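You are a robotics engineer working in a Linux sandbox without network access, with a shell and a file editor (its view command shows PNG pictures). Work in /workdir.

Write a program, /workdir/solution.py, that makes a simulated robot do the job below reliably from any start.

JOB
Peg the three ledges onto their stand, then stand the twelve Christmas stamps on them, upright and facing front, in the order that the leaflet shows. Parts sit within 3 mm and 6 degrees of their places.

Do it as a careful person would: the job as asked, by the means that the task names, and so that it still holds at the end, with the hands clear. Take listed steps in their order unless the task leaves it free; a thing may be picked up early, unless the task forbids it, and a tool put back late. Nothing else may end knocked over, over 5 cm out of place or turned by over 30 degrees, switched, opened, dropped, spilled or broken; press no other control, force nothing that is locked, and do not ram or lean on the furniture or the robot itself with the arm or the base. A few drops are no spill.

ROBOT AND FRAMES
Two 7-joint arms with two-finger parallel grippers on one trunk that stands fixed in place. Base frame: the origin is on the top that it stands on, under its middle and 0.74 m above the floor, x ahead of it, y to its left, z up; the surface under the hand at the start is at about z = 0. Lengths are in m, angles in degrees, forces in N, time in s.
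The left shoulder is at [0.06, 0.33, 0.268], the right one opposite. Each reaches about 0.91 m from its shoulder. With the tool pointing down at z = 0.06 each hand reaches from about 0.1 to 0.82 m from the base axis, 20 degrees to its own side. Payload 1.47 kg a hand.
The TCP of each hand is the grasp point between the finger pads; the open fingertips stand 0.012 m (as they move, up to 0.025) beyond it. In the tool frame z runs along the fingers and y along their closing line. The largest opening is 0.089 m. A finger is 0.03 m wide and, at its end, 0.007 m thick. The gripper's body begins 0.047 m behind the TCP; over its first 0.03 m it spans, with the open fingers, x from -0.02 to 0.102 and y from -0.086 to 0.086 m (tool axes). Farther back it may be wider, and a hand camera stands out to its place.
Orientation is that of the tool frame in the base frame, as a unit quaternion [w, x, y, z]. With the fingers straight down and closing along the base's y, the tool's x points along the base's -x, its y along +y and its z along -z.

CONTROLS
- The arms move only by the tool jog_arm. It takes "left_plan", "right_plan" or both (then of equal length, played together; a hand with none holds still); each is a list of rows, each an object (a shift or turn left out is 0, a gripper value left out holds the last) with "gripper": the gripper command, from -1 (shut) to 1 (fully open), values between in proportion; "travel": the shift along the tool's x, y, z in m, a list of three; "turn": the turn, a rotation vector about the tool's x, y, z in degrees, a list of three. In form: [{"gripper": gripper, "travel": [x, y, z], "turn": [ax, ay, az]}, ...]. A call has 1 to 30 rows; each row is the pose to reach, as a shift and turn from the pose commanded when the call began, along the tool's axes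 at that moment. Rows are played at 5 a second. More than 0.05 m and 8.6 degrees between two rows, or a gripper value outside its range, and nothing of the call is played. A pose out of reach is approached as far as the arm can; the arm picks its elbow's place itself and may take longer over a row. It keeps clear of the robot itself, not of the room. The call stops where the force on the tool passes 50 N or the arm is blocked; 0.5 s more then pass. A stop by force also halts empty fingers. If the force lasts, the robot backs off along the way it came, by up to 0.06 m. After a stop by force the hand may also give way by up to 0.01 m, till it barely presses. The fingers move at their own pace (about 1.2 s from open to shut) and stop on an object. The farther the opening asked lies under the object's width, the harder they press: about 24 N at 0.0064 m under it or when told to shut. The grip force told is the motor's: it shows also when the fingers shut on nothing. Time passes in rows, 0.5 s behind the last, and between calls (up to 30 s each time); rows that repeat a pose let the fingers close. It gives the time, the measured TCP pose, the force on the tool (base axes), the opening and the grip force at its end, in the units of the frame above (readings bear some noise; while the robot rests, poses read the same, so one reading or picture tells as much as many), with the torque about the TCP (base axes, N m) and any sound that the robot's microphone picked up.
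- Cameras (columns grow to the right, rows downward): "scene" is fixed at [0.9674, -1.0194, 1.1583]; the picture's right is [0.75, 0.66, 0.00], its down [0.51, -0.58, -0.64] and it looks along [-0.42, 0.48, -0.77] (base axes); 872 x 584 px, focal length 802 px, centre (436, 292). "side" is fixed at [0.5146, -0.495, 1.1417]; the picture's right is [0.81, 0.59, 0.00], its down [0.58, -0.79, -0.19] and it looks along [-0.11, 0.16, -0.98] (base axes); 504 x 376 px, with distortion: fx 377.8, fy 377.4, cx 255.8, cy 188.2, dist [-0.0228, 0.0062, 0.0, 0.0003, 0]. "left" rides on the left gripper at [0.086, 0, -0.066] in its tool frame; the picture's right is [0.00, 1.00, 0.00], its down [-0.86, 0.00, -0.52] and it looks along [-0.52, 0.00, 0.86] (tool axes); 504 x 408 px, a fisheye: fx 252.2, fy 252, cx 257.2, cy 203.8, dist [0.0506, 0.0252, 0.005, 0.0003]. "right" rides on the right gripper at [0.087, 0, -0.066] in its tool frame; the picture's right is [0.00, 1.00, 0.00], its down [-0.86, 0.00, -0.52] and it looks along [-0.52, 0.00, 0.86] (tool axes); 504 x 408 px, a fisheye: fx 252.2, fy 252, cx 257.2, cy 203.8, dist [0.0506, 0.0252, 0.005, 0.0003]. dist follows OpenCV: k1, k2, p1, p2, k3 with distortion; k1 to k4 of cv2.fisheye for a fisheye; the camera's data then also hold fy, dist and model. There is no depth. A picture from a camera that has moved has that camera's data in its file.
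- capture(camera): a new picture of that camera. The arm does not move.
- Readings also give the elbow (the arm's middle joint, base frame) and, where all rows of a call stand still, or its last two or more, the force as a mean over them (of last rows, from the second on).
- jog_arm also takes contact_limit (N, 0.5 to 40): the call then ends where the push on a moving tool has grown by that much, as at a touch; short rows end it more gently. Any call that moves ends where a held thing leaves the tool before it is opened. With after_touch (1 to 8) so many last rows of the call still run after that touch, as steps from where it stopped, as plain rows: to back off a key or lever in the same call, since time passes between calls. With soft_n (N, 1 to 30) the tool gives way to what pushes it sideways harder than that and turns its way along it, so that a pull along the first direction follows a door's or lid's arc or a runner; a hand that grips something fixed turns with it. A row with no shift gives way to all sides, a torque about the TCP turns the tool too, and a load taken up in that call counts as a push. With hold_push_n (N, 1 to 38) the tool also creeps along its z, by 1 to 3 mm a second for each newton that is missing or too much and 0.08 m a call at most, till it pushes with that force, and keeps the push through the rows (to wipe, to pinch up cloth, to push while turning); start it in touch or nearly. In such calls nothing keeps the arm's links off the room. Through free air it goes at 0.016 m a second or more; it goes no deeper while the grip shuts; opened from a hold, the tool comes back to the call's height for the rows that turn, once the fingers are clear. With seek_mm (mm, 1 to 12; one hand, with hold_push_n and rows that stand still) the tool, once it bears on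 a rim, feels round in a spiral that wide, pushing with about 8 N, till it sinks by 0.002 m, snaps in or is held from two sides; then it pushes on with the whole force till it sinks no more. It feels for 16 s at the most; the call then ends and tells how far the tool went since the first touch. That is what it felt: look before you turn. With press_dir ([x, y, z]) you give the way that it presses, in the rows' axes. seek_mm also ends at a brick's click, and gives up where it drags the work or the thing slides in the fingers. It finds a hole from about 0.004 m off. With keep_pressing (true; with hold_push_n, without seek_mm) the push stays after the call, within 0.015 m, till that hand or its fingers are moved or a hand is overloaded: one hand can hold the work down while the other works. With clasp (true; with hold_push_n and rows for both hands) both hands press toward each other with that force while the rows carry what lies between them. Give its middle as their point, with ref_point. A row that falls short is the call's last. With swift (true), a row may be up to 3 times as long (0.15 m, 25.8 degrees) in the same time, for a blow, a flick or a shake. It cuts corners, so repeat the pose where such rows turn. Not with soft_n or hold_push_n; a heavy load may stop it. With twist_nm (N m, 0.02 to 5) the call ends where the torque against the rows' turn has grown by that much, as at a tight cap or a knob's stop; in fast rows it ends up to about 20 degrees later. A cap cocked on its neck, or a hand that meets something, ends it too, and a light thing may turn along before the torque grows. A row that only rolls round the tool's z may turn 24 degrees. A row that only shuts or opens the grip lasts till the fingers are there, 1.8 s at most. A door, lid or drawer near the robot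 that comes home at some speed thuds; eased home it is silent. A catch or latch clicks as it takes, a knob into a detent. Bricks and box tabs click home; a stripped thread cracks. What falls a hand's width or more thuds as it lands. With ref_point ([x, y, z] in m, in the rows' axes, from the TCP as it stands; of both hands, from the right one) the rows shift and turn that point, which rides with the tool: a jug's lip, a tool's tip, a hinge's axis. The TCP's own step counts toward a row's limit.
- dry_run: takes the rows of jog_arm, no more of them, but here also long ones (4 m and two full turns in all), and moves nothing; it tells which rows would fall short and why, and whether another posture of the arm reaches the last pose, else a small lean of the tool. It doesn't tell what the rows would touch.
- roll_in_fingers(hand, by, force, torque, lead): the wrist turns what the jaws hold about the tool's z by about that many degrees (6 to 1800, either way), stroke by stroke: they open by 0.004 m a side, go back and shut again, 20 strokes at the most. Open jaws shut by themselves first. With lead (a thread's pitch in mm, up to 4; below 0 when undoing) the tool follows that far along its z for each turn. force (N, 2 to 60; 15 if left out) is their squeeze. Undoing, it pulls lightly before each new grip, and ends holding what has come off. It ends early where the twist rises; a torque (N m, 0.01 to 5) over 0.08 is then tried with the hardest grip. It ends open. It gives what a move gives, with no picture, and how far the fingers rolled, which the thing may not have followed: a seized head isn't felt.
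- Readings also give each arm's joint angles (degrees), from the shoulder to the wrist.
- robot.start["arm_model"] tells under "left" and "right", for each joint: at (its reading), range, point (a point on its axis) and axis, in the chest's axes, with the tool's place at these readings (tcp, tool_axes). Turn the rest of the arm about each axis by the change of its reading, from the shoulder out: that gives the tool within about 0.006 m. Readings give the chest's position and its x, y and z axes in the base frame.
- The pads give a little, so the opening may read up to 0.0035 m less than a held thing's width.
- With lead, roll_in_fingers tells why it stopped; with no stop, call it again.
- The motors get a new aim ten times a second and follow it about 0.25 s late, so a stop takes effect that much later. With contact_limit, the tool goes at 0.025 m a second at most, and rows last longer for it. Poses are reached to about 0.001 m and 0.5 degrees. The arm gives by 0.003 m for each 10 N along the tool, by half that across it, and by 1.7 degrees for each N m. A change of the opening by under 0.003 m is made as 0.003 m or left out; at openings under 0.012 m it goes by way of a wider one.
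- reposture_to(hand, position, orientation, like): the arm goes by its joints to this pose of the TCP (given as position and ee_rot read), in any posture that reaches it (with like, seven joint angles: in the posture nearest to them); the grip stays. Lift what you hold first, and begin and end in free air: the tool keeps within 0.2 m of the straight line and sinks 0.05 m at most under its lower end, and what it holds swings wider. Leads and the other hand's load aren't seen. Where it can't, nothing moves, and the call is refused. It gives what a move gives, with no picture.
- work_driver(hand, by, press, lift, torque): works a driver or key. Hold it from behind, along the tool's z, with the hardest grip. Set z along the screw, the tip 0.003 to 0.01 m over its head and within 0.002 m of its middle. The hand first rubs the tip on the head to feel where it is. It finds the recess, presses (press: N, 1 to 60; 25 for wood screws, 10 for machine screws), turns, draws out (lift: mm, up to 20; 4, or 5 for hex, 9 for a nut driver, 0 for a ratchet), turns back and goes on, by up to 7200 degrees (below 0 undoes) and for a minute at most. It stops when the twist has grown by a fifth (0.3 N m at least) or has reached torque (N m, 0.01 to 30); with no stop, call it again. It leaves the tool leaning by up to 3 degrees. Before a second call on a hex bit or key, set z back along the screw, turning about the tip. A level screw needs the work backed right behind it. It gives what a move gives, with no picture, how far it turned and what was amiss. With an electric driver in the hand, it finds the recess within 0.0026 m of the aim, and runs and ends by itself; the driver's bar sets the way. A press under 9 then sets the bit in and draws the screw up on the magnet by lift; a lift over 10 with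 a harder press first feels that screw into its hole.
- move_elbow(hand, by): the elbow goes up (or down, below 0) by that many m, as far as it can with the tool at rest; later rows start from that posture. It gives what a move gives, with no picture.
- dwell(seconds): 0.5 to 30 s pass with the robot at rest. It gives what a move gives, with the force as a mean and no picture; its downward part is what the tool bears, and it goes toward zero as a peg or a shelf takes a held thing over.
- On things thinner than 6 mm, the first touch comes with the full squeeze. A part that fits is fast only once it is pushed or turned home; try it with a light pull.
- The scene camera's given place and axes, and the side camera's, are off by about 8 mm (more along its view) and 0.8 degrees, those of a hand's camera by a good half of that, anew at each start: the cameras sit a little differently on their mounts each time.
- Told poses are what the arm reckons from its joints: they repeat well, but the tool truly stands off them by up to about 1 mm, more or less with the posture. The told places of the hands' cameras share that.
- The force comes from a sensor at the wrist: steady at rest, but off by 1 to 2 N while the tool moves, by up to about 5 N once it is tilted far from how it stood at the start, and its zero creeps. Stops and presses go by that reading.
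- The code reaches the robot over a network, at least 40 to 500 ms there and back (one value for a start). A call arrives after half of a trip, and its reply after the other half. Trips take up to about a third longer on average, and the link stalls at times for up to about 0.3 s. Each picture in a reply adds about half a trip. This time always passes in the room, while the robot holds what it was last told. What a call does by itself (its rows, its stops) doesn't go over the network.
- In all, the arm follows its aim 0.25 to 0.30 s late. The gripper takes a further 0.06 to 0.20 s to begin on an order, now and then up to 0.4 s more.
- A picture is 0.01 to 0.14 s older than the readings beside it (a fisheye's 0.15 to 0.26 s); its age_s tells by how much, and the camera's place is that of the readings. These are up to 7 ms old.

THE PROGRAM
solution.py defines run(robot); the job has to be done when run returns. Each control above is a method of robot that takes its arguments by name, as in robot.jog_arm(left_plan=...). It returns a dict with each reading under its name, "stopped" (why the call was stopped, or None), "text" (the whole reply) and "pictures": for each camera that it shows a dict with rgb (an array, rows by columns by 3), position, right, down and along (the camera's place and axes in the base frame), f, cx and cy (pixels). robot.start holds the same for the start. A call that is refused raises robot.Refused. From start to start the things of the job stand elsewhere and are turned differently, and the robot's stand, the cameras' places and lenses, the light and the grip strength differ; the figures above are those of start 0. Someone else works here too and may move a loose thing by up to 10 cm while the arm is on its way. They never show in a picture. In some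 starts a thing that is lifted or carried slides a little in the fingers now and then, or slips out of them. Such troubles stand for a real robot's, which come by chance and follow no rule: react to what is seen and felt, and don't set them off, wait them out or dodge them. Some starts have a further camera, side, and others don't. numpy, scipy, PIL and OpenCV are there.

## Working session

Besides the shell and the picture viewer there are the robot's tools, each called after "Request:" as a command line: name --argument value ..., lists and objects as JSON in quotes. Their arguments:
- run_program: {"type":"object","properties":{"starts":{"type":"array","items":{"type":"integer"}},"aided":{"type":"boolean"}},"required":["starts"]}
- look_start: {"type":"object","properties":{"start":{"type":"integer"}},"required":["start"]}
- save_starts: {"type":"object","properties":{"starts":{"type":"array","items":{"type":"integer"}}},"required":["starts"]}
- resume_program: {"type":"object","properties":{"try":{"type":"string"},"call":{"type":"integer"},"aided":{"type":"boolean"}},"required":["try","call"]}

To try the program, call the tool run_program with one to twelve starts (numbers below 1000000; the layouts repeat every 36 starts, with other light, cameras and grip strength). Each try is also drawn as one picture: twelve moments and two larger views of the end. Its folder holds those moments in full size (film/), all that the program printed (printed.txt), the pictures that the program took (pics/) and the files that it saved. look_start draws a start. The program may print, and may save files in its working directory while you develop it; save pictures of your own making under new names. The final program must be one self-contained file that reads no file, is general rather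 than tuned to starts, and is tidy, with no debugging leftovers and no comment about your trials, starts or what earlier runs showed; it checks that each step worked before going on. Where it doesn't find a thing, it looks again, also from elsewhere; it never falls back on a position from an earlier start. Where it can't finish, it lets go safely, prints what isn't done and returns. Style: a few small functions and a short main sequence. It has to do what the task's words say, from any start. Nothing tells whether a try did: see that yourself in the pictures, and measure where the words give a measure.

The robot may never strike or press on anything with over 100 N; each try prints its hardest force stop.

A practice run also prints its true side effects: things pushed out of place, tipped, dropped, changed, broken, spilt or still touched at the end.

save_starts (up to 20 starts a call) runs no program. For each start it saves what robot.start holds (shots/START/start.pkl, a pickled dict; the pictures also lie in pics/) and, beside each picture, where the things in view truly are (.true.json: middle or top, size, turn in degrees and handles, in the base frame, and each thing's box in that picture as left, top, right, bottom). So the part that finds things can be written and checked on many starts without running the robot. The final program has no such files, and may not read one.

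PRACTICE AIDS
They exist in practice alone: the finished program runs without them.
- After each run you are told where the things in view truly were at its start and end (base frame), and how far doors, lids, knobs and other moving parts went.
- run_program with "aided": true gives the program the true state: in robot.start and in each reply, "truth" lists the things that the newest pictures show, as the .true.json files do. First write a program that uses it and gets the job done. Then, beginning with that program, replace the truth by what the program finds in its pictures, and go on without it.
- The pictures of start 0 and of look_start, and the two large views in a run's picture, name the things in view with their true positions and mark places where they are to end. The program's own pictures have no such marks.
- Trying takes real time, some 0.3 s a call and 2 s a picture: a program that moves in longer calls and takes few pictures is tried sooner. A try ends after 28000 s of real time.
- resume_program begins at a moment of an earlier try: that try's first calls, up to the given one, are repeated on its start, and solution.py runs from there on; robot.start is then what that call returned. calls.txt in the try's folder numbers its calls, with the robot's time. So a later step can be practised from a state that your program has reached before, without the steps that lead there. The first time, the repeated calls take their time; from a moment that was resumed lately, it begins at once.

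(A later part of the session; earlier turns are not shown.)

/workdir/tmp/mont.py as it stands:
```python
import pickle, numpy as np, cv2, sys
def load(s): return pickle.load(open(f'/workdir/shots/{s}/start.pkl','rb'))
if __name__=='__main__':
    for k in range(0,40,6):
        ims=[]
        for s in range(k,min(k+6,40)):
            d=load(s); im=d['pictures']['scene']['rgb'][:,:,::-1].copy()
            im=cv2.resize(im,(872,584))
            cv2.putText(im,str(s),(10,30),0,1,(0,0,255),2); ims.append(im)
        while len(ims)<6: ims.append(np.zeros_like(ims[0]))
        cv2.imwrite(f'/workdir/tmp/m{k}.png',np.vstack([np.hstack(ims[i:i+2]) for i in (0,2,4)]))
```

View /workdir/tmp/m0.png

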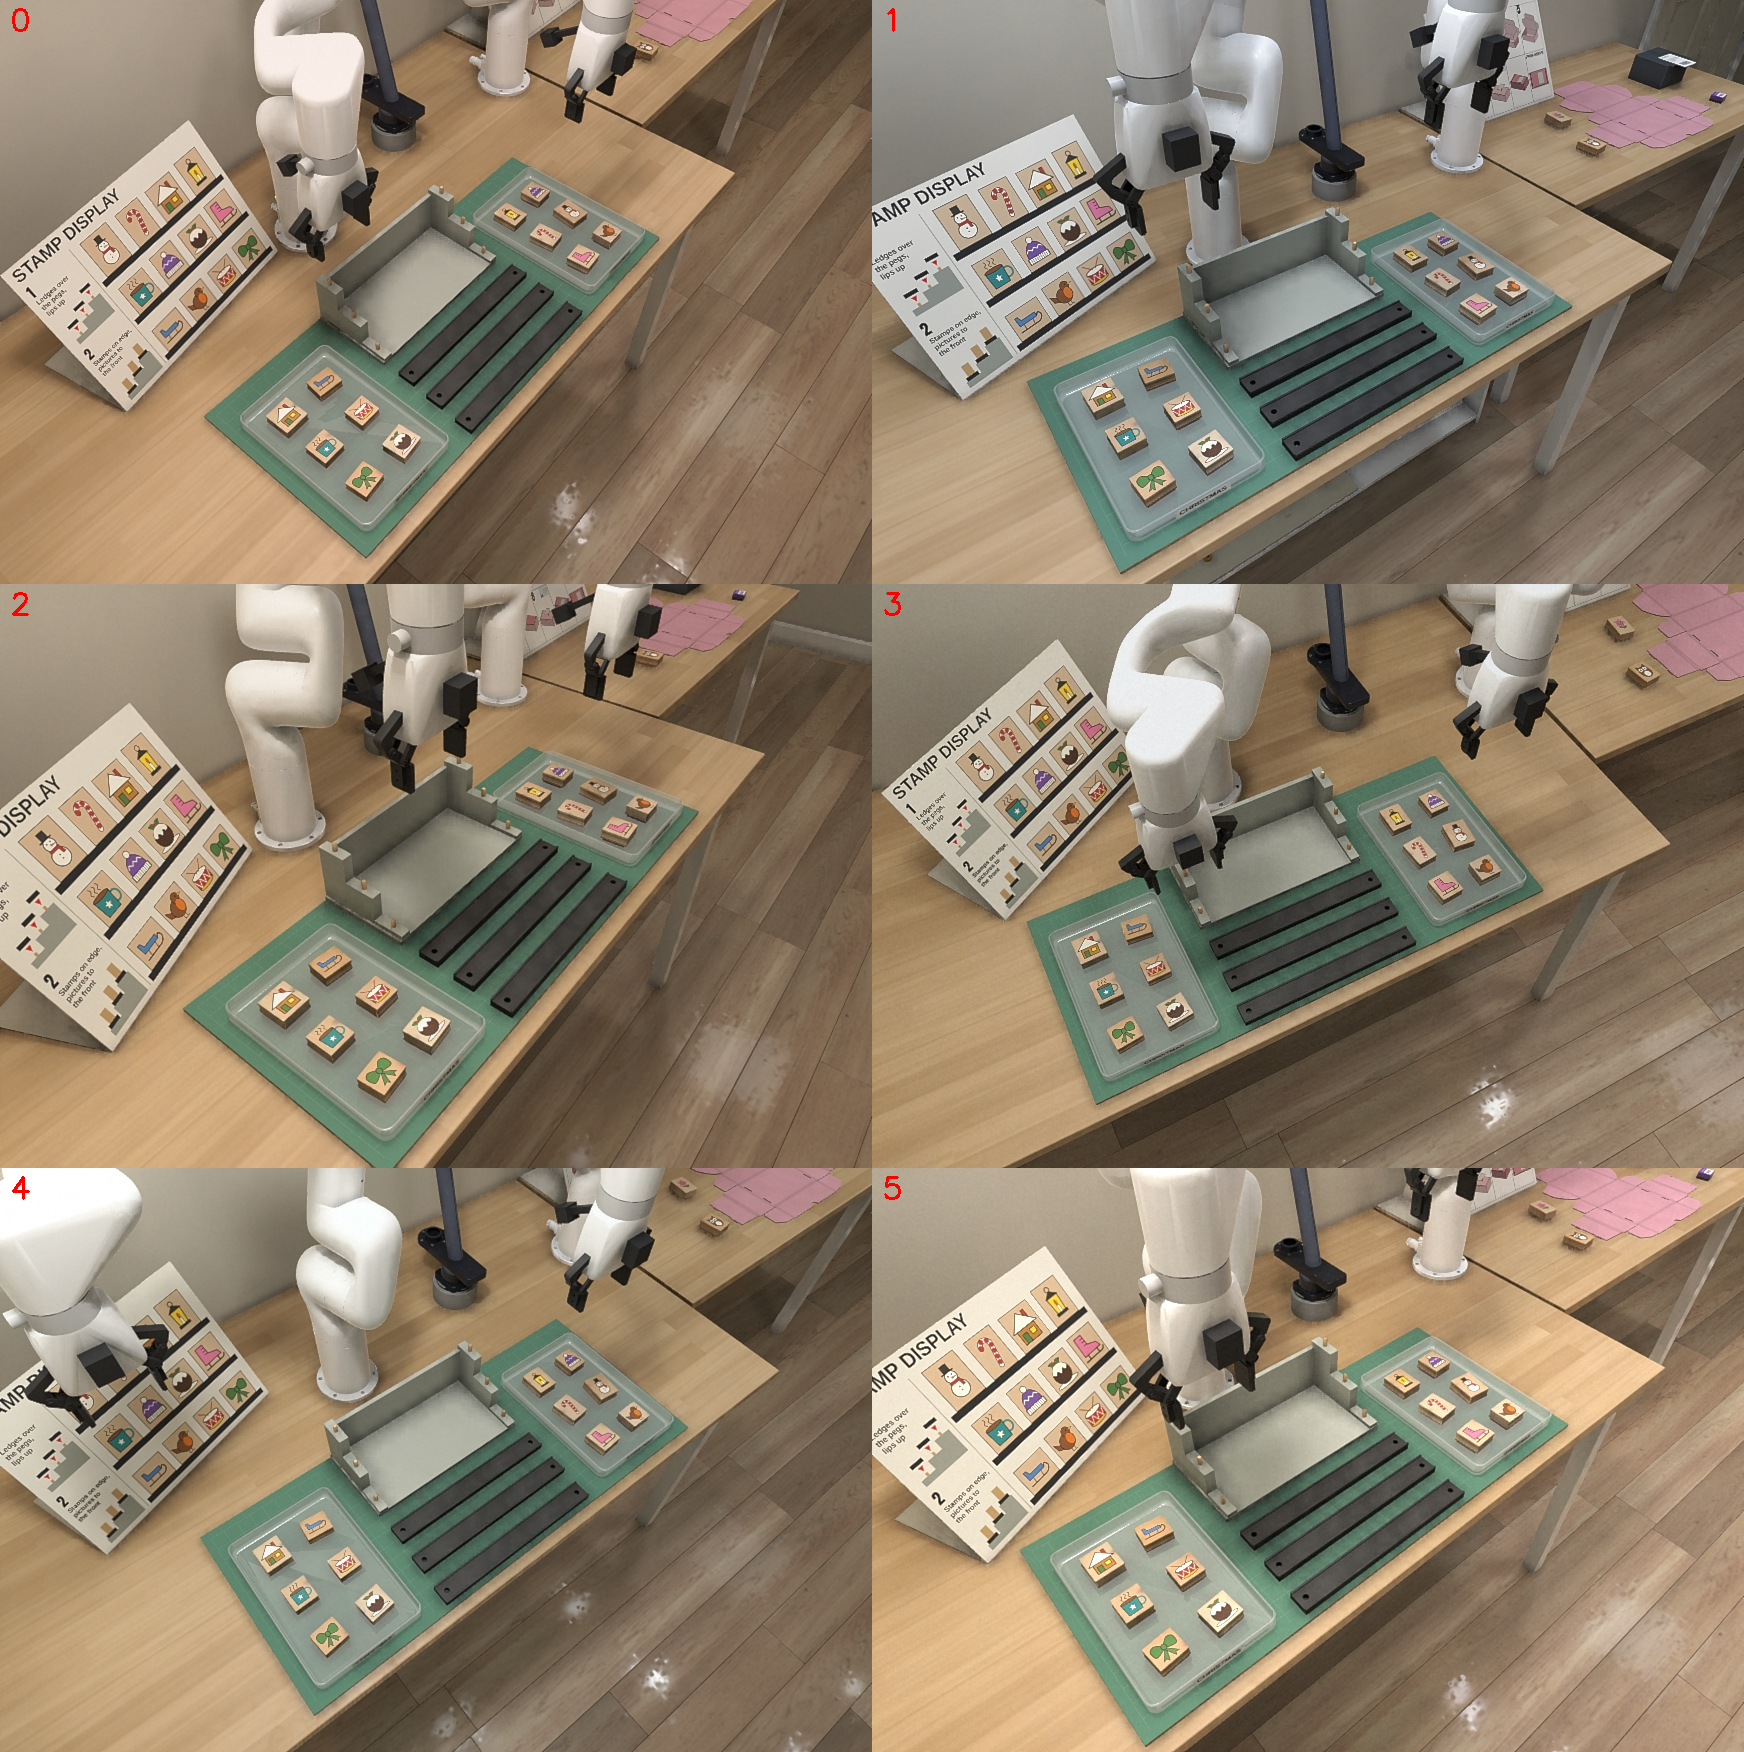

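View /workdir/tmp/m6.png

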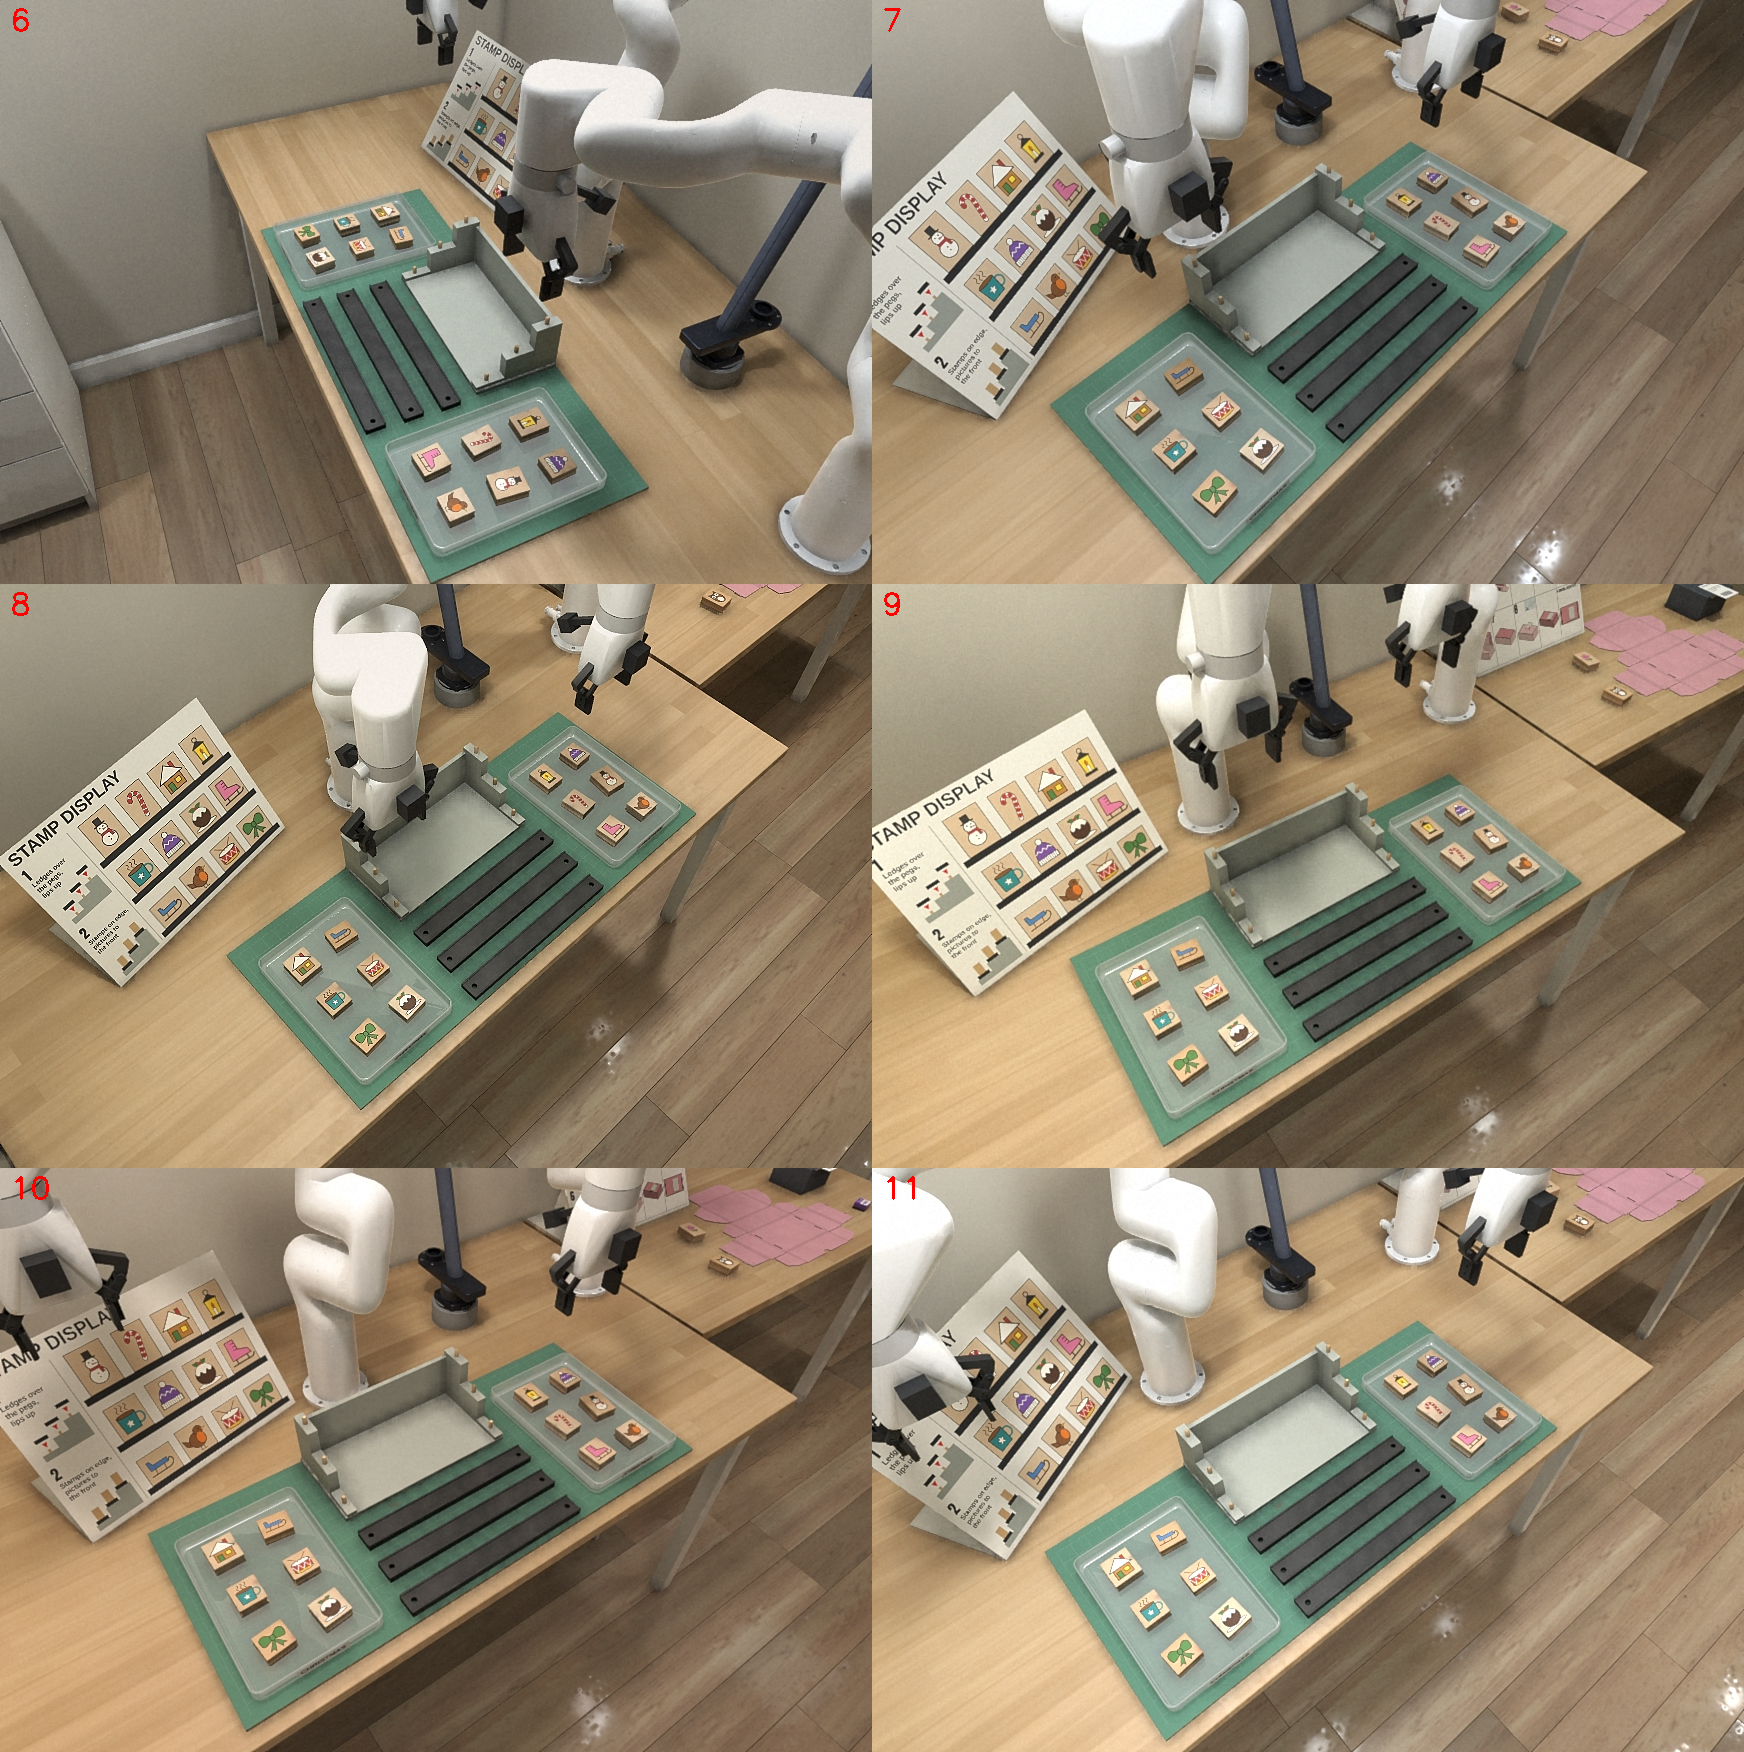

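```bash
cd /workdir; python3 - <<'EOF'
import sys; sys.path.insert(0,'/workdir/tmp')
from mont import *
import json
for s in range(37):
    t=json.load(open(f'/workdir/shots/{s}/pics/000_scene.true.json'))['things']
    st=[x for x in t if x['name']=='ledge stand'][0]
    c=np.array(st['centre'])
    out=[]
    for x in sorted(t,key=lambda x:(x['name'],x['centre'][0])):
        if x is st: continue
        r=(np.array(x['centre'])-c)*1000
        out.append('%s(%.0f,%.0f,%.0f)'%(x['name'][:3],r[0],r[1],x['yaw']))
    print(s,c[:2],st['yaw'],' '.join(out))
EOF
python3 - <<'EOF'
import sys; sys.path.insert(0,'/workdir/tmp')
from mont import *
d=load(2); im=d['pictures']['scene']['rgb'][:,:,::-1]
a=cv2.resize(im[120:480,0:280],None,fx=3,fy=3,interpolation=cv2.INTER_CUBIC)
b=cv2.resize(im[160:430,300:640],None,fx=4,fy=4,interpolation=cv2.INTER_CUBIC)
cv2.imwrite('/workdir/tmp/a.png',np.hstack([a,b]))
EOF
```

```text
0 [ 0.327 -0.315] 90.0 bow(210,-348,96) can(123,262,96) coc(123,-348,91) cot(36,-348,91) dru(123,-262,91) lan(36,262,90) pud(210,-262,96) rob(210,348,91) ska(210,262,95) sle(36,-262,84) sno(123,348,84) sta(129,4,90) sta(195,0,90) sta(261,-4,90) woo(36,348,92)
1 [ 0.277 -0.315] 90.0 bow(210,-348,96) can(123,262,96) coc(123,-348,91) cot(36,-348,91) dru(123,-262,91) lan(36,262,90) pud(210,-262,96) rob(210,348,91) ska(210,262,95) sle(36,-262,84) sno(123,348,84) sta(129,4,90) sta(195,0,90) sta(261,-4,90) woo(36,348,92)
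2 [ 0.327 -0.265] 90.0 bow(210,-348,96) can(123,262,96) coc(123,-348,91) cot(36,-348,91) dru(123,-262,91) lan(36,262,90) pud(210,-262,96) rob(210,348,91) ska(210,262,95) sle(36,-262,84) sno(123,348,84) sta(129,4,90) sta(195,0,90) sta(261,-4,90) woo(36,348,92)
3 [ 0.277 -0.315] 90.0 bow(210,-348,96) can(123,262,96) coc(123,-348,91) cot(36,-348,91) dru(123,-262,91) lan(36,262,90) pud(210,-262,96) rob(210,348,91) ska(210,262,95) sle(36,-262,84) sno(123,348,84) sta(129,4,90) sta(195,0,90) sta(261,-4,90) woo(36,348,92)
4 [ 0.283 -0.303] 90.0 bow(212,-347,96) can(122,262,96) coc(125,-348,91) cot(38,-348,92) dru(125,-262,91) lan(35,262,90) pud(212,-261,96) rob(209,349,91) ska(209,263,95) sle(38,-262,85) sno(122,348,84) sta(129,4,90) sta(195,1,90) sta(262,-3,90) woo(35,348,92)
5 [ 0.277 -0.315] 90.0 bow(210,-348,96) can(123,262,96) coc(123,-348,91) cot(36,-348,91) dru(123,-262,91) lan(36,262,90) pud(210,-262,96) rob(210,348,91) ska(210,262,95) sle(36,-262,84) sno(123,348,84) sta(129,4,90) sta(195,0,90) sta(261,-4,90) woo(36,348,92)
6 [ 0.331 -0.27 ] 90.0 bow(211,-348,96) can(122,262,96) coc(124,-348,91) cot(37,-348,92) dru(123,-262,91) lan(35,262,90) pud(210,-262,96) rob(208,348,91) ska(209,262,95) sle(36,-262,85) sno(121,348,84) sta(128,4,90) sta(195,0,90) sta(261,-4,90) woo(34,348,92)
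7 [ 0.281 -0.297] 90.0 bow(213,-346,97) can(121,263,96) coc(126,-347,92) cot(39,-348,92) dru(125,-261,91) lan(34,262,91) pud(212,-260,96) rob(207,350,91) ska(208,264,95) sle(38,-262,85) sno(120,349,84) sta(129,5,90) sta(195,2,90) sta(261,-2,90) woo(33,348,93)
8 [ 0.277 -0.315] 90.0 bow(210,-348,96) can(123,262,96) coc(123,-348,91) cot(36,-348,91) dru(123,-262,91) lan(36,262,90) pud(210,-262,96) rob(210,348,91) ska(210,262,95) sle(36,-262,84) sno(123,348,84) sta(129,4,90) sta(195,0,90) sta(261,-4,90) woo(36,348,92)
9 [ 0.327 -0.265] 90.0 bow(210,-348,96) can(123,262,96) coc(123,-348,91) cot(36,-348,91) dru(123,-262,91) lan(36,262,90) pud(210,-262,96) rob(210,348,91) ska(210,262,95) sle(36,-262,84) sno(123,348,84) sta(129,4,90) sta(195,0,90) sta(261,-4,90) woo(36,348,92)
10 [ 0.277 -0.315] 90.0 bow(210,-348,96) can(123,262,96) coc(123,-348,91) cot(36,-348,91) dru(123,-262,91) lan(36,262,90) pud(210,-262,96) rob(210,348,91) ska(210,262,95) sle(36,-262,84) sno(123,348,84) sta(129,4,90) sta(195,0,90) sta(261,-4,90) woo(36,348,92)
11 [ 0.327 -0.265] 90.0 bow(210,-348,96) can(123,262,96) coc(123,-348,91) cot(36,-348,91) dru(123,-262,91) lan(36,262,90) pud(210,-262,96) rob(210,348,91) ska(210,262,95) sle(36,-262,84) sno(123,348,84) sta(129,4,90) sta(195,0,90) sta(261,-4,90) woo(36,348,92)
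12 [ 0.277 -0.315] 90.0 bow(210,-348,96) can(123,262,96) coc(123,-348,91) cot(36,-348,91) dru(123,-262,91) lan(36,262,90) pud(210,-262,96) rob(210,348,91) ska(210,262,95) sle(36,-262,84) sno(123,348,84) sta(129,4,90) sta(195,0,90) sta(261,-4,90) woo(36,348,92)
13 [ 0.331 -0.287] 90.0 bow(211,-348,96) can(122,262,96) coc(124,-348,91) cot(37,-348,92) dru(124,-262,91) lan(35,262,90) pud(211,-262,96) rob(209,348,91) ska(209,262,95) sle(37,-262,85) sno(122,348,84) sta(129,4,90) sta(195,0,90) sta(261,-4,90) woo(35,348,92)
14 [ 0.277 -0.315] 90.0 bow(210,-348,96) can(123,262,96) coc(123,-348,91) cot(36,-348,91) dru(123,-262,91) lan(36,262,90) pud(210,-262,96) rob(210,348,91) ska(210,262,95) sle(36,-262,84) sno(123,348,84) sta(129,4,90) sta(195,0,90) sta(261,-4,90) woo(36,348,92)
15 [ 0.287 -0.337] 90.0 bow(209,-348,96) can(123,262,96) coc(122,-348,91) cot(35,-348,91) dru(122,-262,91) lan(36,262,90) pud(209,-262,96) rob(210,348,91) ska(210,262,94) sle(35,-262,84) sno(123,348,84) sta(129,4,90) sta(195,0,90) sta(261,-4,90) woo(36,348,92)
16 [ 0.327 -0.265] 90.0 bow(210,-348,96) can(123,262,96) coc(123,-348,91) cot(36,-348,91) dru(123,-262,91) lan(36,262,90) pud(210,-262,96) rob(210,348,91) ska(210,262,95) sle(36,-262,84) sno(123,348,84) sta(129,4,90) sta(195,0,90) sta(261,-4,90) woo(36,348,92)
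17 [ 0.277 -0.315] 90.0 bow(210,-348,96) can(123,262,96) coc(123,-348,91) cot(36,-348,91) dru(123,-262,91) lan(36,262,90) pud(210,-262,96) rob(210,348,91) ska(210,262,95) sle(36,-262,84) sno(123,348,84) sta(129,4,90) sta(195,0,90) sta(261,-4,90) woo(36,348,92)
18 [ 0.277 -0.315] 90.0 bow(210,-348,96) can(123,262,96) coc(123,-348,91) cot(36,-348,91) dru(123,-262,91) lan(36,262,90) pud(210,-262,96) rob(210,348,91) ska(210,262,95) sle(36,-262,84) sno(123,348,84) sta(129,4,90) sta(195,0,90) sta(261,-4,90) woo(36,348,92)
19 [ 0.277 -0.265] 90.0 bow(210,-348,96) can(123,262,96) coc(123,-348,91) cot(36,-348,91) dru(123,-262,91) lan(36,262,90) pud(210,-262,96) rob(210,348,91) ska(210,262,95) sle(36,-262,84) sno(123,348,84) sta(129,4,90) sta(195,0,90) sta(261,-4,90) woo(36,348,92)
20 [ 0.284 -0.295] 90.0 bow(211,-347,96) can(121,262,96) coc(124,-348,91) cot(37,-348,92) dru(124,-262,91) lan(34,262,90) pud(211,-261,96) rob(208,349,91) ska(208,263,95) sle(37,-262,85) sno(121,348,84) sta(129,4,90) sta(195,1,90) sta(261,-3,90) woo(34,348,92)
21 [ 0.334 -0.32 ] 90.0 bow(210,-348,96) can(123,262,96) coc(123,-348,91) cot(36,-348,91) dru(123,-262,91) lan(36,262,90) pud(210,-262,96) rob(210,348,91) ska(210,262,94) sle(36,-262,84) sno(123,348,84) sta(129,4,90) sta(195,0,90) sta(261,-5,90) woo(36,348,92)
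22 [ 0.277 -0.265] 90.0 bow(210,-348,96) can(123,262,96) coc(123,-348,91) cot(36,-348,91) dru(123,-262,91) lan(36,262,90) pud(210,-262,96) rob(210,348,91) ska(210,262,95) sle(36,-262,84) sno(123,348,84) sta(129,4,90) sta(195,0,90) sta(261,-4,90) woo(36,348,92)
23 [ 0.277 -0.215] 90.0 bow(210,-348,96) can(123,262,96) coc(123,-348,91) cot(36,-348,91) dru(123,-262,91) lan(36,262,90) pud(210,-262,96) rob(210,348,91) ska(210,262,95) sle(36,-262,84) sno(123,348,84) sta(129,4,90) sta(195,0,90) sta(261,-4,90) woo(36,348,92)
24 [ 0.277 -0.315] 90.0 bow(210,-348,96) can(123,262,96) coc(123,-348,91) cot(36,-348,91) dru(123,-262,91) lan(36,262,90) pud(210,-262,96) rob(210,348,91) ska(210,262,95) sle(36,-262,84) sno(123,348,84) sta(129,4,90) sta(195,0,90) sta(261,-4,90) woo(36,348,92)
25 [ 0.332 -0.26 ] 90.0 bow(213,-346,96) can(122,263,96) coc(126,-347,92) cot(39,-347,92) dru(125,-261,91) lan(35,263,91) pud(212,-260,96) rob(208,350,91) ska(209,264,95) sle(38,-261,85) sno(121,349,84) sta(129,5,90) sta(195,2,90) sta(261,-2,90) woo(34,349,93)
26 [ 0.327 -0.265] 90.0 bow(210,-348,96) can(123,262,96) coc(123,-348,91) cot(36,-348,91) dru(123,-262,91) lan(36,262,90) pud(210,-262,96) rob(210,348,91) ska(210,262,95) sle(36,-262,84) sno(123,348,84) sta(129,4,90) sta(195,0,90) sta(261,-4,90) woo(36,348,92)
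27 [ 0.329 -0.248] 86.0 bow(208,-365,96) can(121,245,96) coc(121,-365,91) cot(34,-365,91) dru(121,-279,91) lan(34,245,90) pud(208,-279,96) rob(208,331,91) ska(208,245,95) sle(34,-279,84) sno(121,331,84) sta(127,-13,90) sta(193,-17,90) sta(259,-21,90) woo(34,331,92)
28 [ 0.277 -0.265] 90.0 bow(210,-348,96) can(123,262,96) coc(123,-348,91) cot(36,-348,91) dru(123,-262,91) lan(36,262,90) pud(210,-262,96) rob(210,348,91) ska(210,262,95) sle(36,-262,84) sno(123,348,84) sta(129,4,90) sta(195,0,90) sta(261,-4,90) woo(36,348,92)
29 [ 0.327 -0.265] 90.0 bow(210,-348,96) can(123,262,96) coc(123,-348,91) cot(36,-348,91) dru(123,-262,91) lan(36,262,90) pud(210,-262,96) rob(210,348,91) ska(210,262,95) sle(36,-262,84) sno(123,348,84) sta(129,4,90) sta(195,0,90) sta(261,-4,90) woo(36,348,92)
30 [ 0.327 -0.265] 90.0 bow(210,-348,96) can(123,262,96) coc(123,-348,91) cot(36,-348,91) dru(123,-262,91) lan(36,262,90) pud(210,-262,96) rob(210,348,91) ska(210,262,95) sle(36,-262,84) sno(123,348,84) sta(129,4,90) sta(195,0,90) sta(261,-4,90) woo(36,348,92)
31 [ 0.327 -0.265] 90.0 bow(210,-348,96) can(123,262,96) coc(123,-348,91) cot(36,-348,91) dru(123,-262,91) lan(36,262,90) pud(210,-262,96) rob(210,348,91) ska(210,262,95) sle(36,-262,84) sno(123,348,84) sta(129,4,90) sta(195,0,90) sta(261,-4,90) woo(36,348,92)
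32 [ 0.333 -0.229] 90.0 bow(210,-348,96) can(123,262,96) coc(123,-348,91) cot(36,-348,91) dru(123,-262,91) lan(36,262,90) pud(210,-262,96) rob(210,348,91) ska(210,262,95) sle(36,-262,84) sno(123,348,84) sta(129,4,90) sta(195,0,90) sta(261,-4,90) woo(36,348,92)
33 [ 0.33  -0.281] 90.0 bow(208,-349,96) can(125,262,95) coc(121,-348,91) cot(34,-348,91) dru(122,-262,91) lan(38,262,90) pud(209,-263,96) rob(212,347,90) ska(212,261,94) sle(35,-262,84) sno(125,348,83) sta(129,4,90) sta(195,-1,90) sta(261,-5,90) woo(38,348,92)
34 [ 0.236 -0.218] 90.0 bow(211,-347,96) can(123,263,96) coc(124,-347,91) cot(37,-347,92) dru(123,-261,91) lan(36,263,90) pud(210,-261,96) rob(210,349,91) ska(210,263,95) sle(36,-261,85) sno(123,349,84) sta(129,5,90) sta(195,1,90) sta(261,-3,90) woo(36,349,92)
35 [ 0.282 -0.228] 90.0 bow(211,-347,96) can(121,263,96) coc(124,-347,91) cot(37,-348,92) dru(124,-261,91) lan(34,262,90) pud(211,-261,96) rob(208,349,91) ska(208,263,95) sle(37,-262,85) sno(121,349,84) sta(128,5,90) sta(195,1,90) sta(261,-3,90) woo(34,348,92)
36 [ 0.327 -0.315] 90.0 bow(210,-348,96) can(123,262,96) coc(123,-348,91) cot(36,-348,91) dru(123,-262,91) lan(36,262,90) pud(210,-262,96) rob(210,348,91) ska(210,262,95) sle(36,-262,84) sno(123,348,84) sta(129,4,90) sta(195,0,90) sta(261,-4,90) woo(36,348,92)
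```

View /workdir/tmp/a.png

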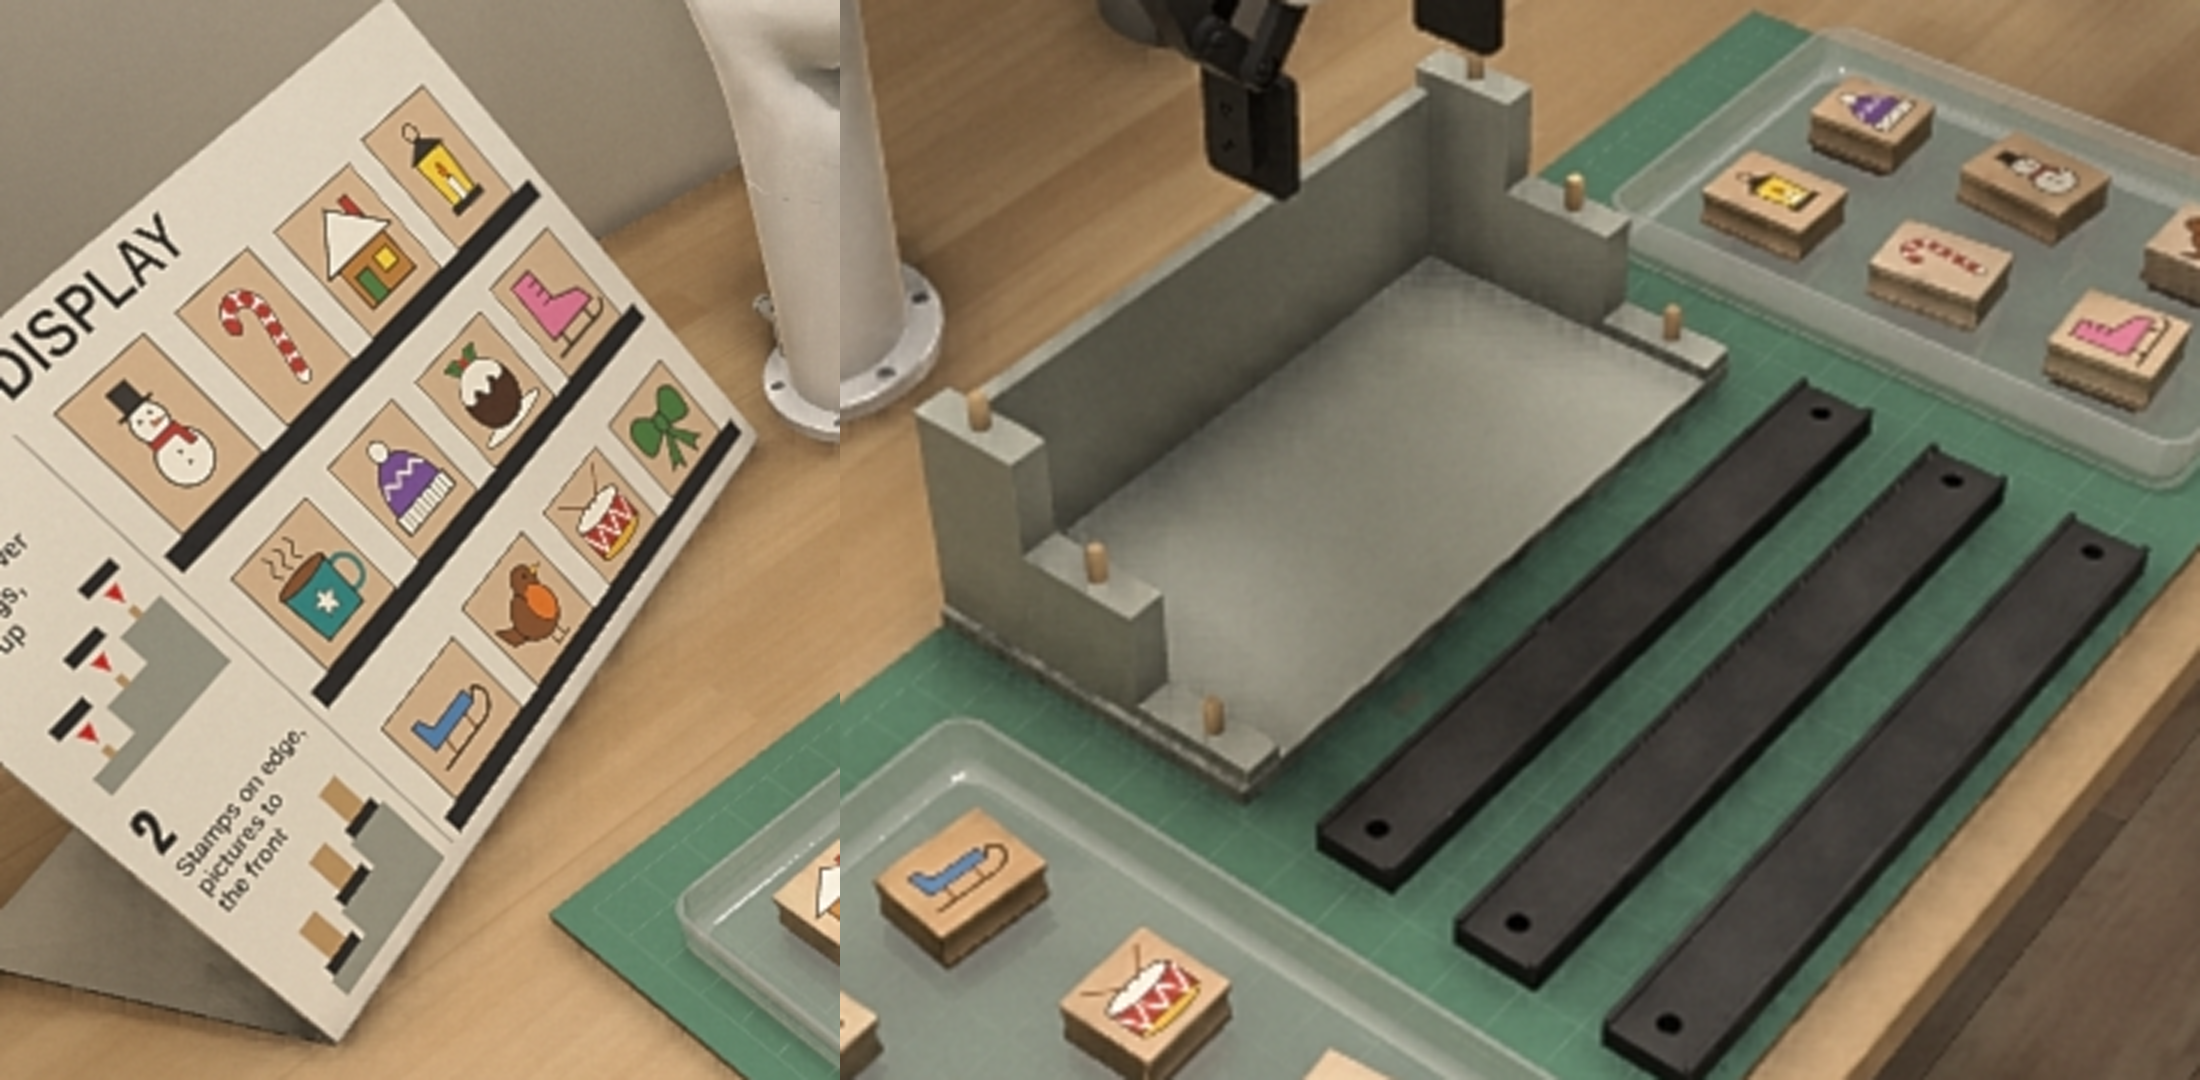

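Request:
look_start --start 27

```text
t: 0.0
left_position: [0.462, 0.027, 0.3117]
left_ee_rot: [0.0, 0.0, 1.0, 0.0]
left_wrist_force: [0.0, 0.0, 0.0]
left_wrist_torque: [0.0, 0.0, 0.0]
left_opening: 0.0889
left_grasp_force: 0.0
left_joint angles: [27.9, 4.7, 9.6, 97.6, -0.8, 77.7, -142.4]
left_elbow: [0.1231, 0.2871, 0.556]
right_position: [0.4315, -0.4632, 0.2949]
right_ee_rot: [0.001, 0.0, 1.0, 0.001]
right_wrist_force: [0.0, 0.0, 0.0]
right_wrist_torque: [0.0, 0.0, 0.0]
right_opening: 0.0889
right_grasp_force: 0.1
right_joint angles: [-71.6, -23.9, 43.6, 122.2, 16.8, 76.1, 145.3]
right_elbow: [0.0679, -0.2389, 0.551]
chest position: [-0.0001, 0.0002, 0.2679]
chest axes: [[1.0, -0.0002, 0.0], [0.0002, 1.0, 0.0], [0.0, 0.0, 1.0]]
pictures: runs/003_start27/pics/000_scene.png, runs/003_start27/pics/000_right.png, runs/003_start27/pics/000_left.png, runs/003_start27/pics/000_side.png
```

View /workdir/runs/003_start27/pics/000_scene.png

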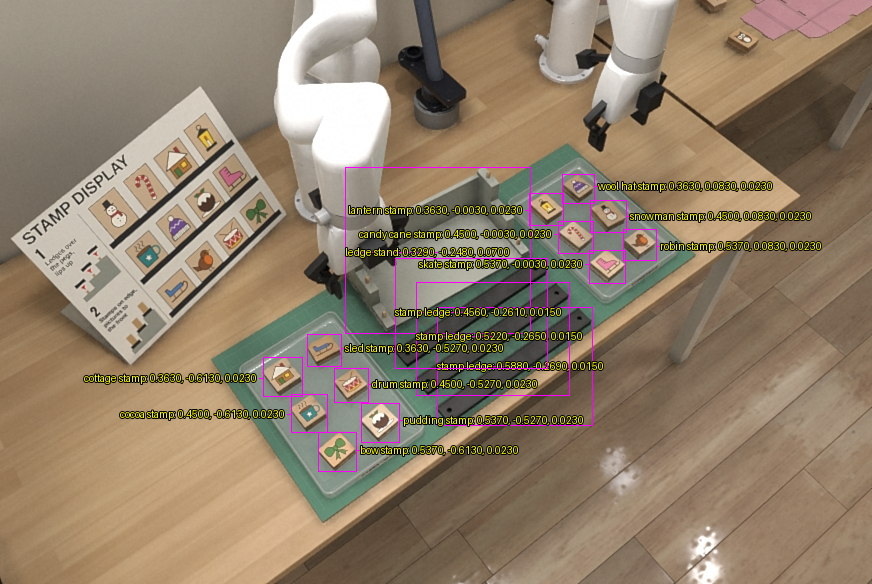

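```bash
cd /workdir; ls -R runs | head -30; python3 - <<'EOF'
import sys; sys.path.insert(0,'/workdir/tmp')
from mont import *
ims=[]
for s in [0,2,4,23,27,35]:
    d=load(s)
    ims.append(np.hstack([d['pictures'][c]['rgb'][:,:,::-1] for c in ('right','left')]))
cv2.imwrite('/workdir/tmp/a.png',np.vstack([np.hstack(ims[i:i+2]) for i in (0,2,4)]))
EOF
```

```text
runs:
003_start27

runs/003_start27:
pics

runs/003_start27/pics:
000_left.json
000_left.png
000_right.json
000_right.png
000_scene.json
000_scene.png
000_side.json
000_side.png
```

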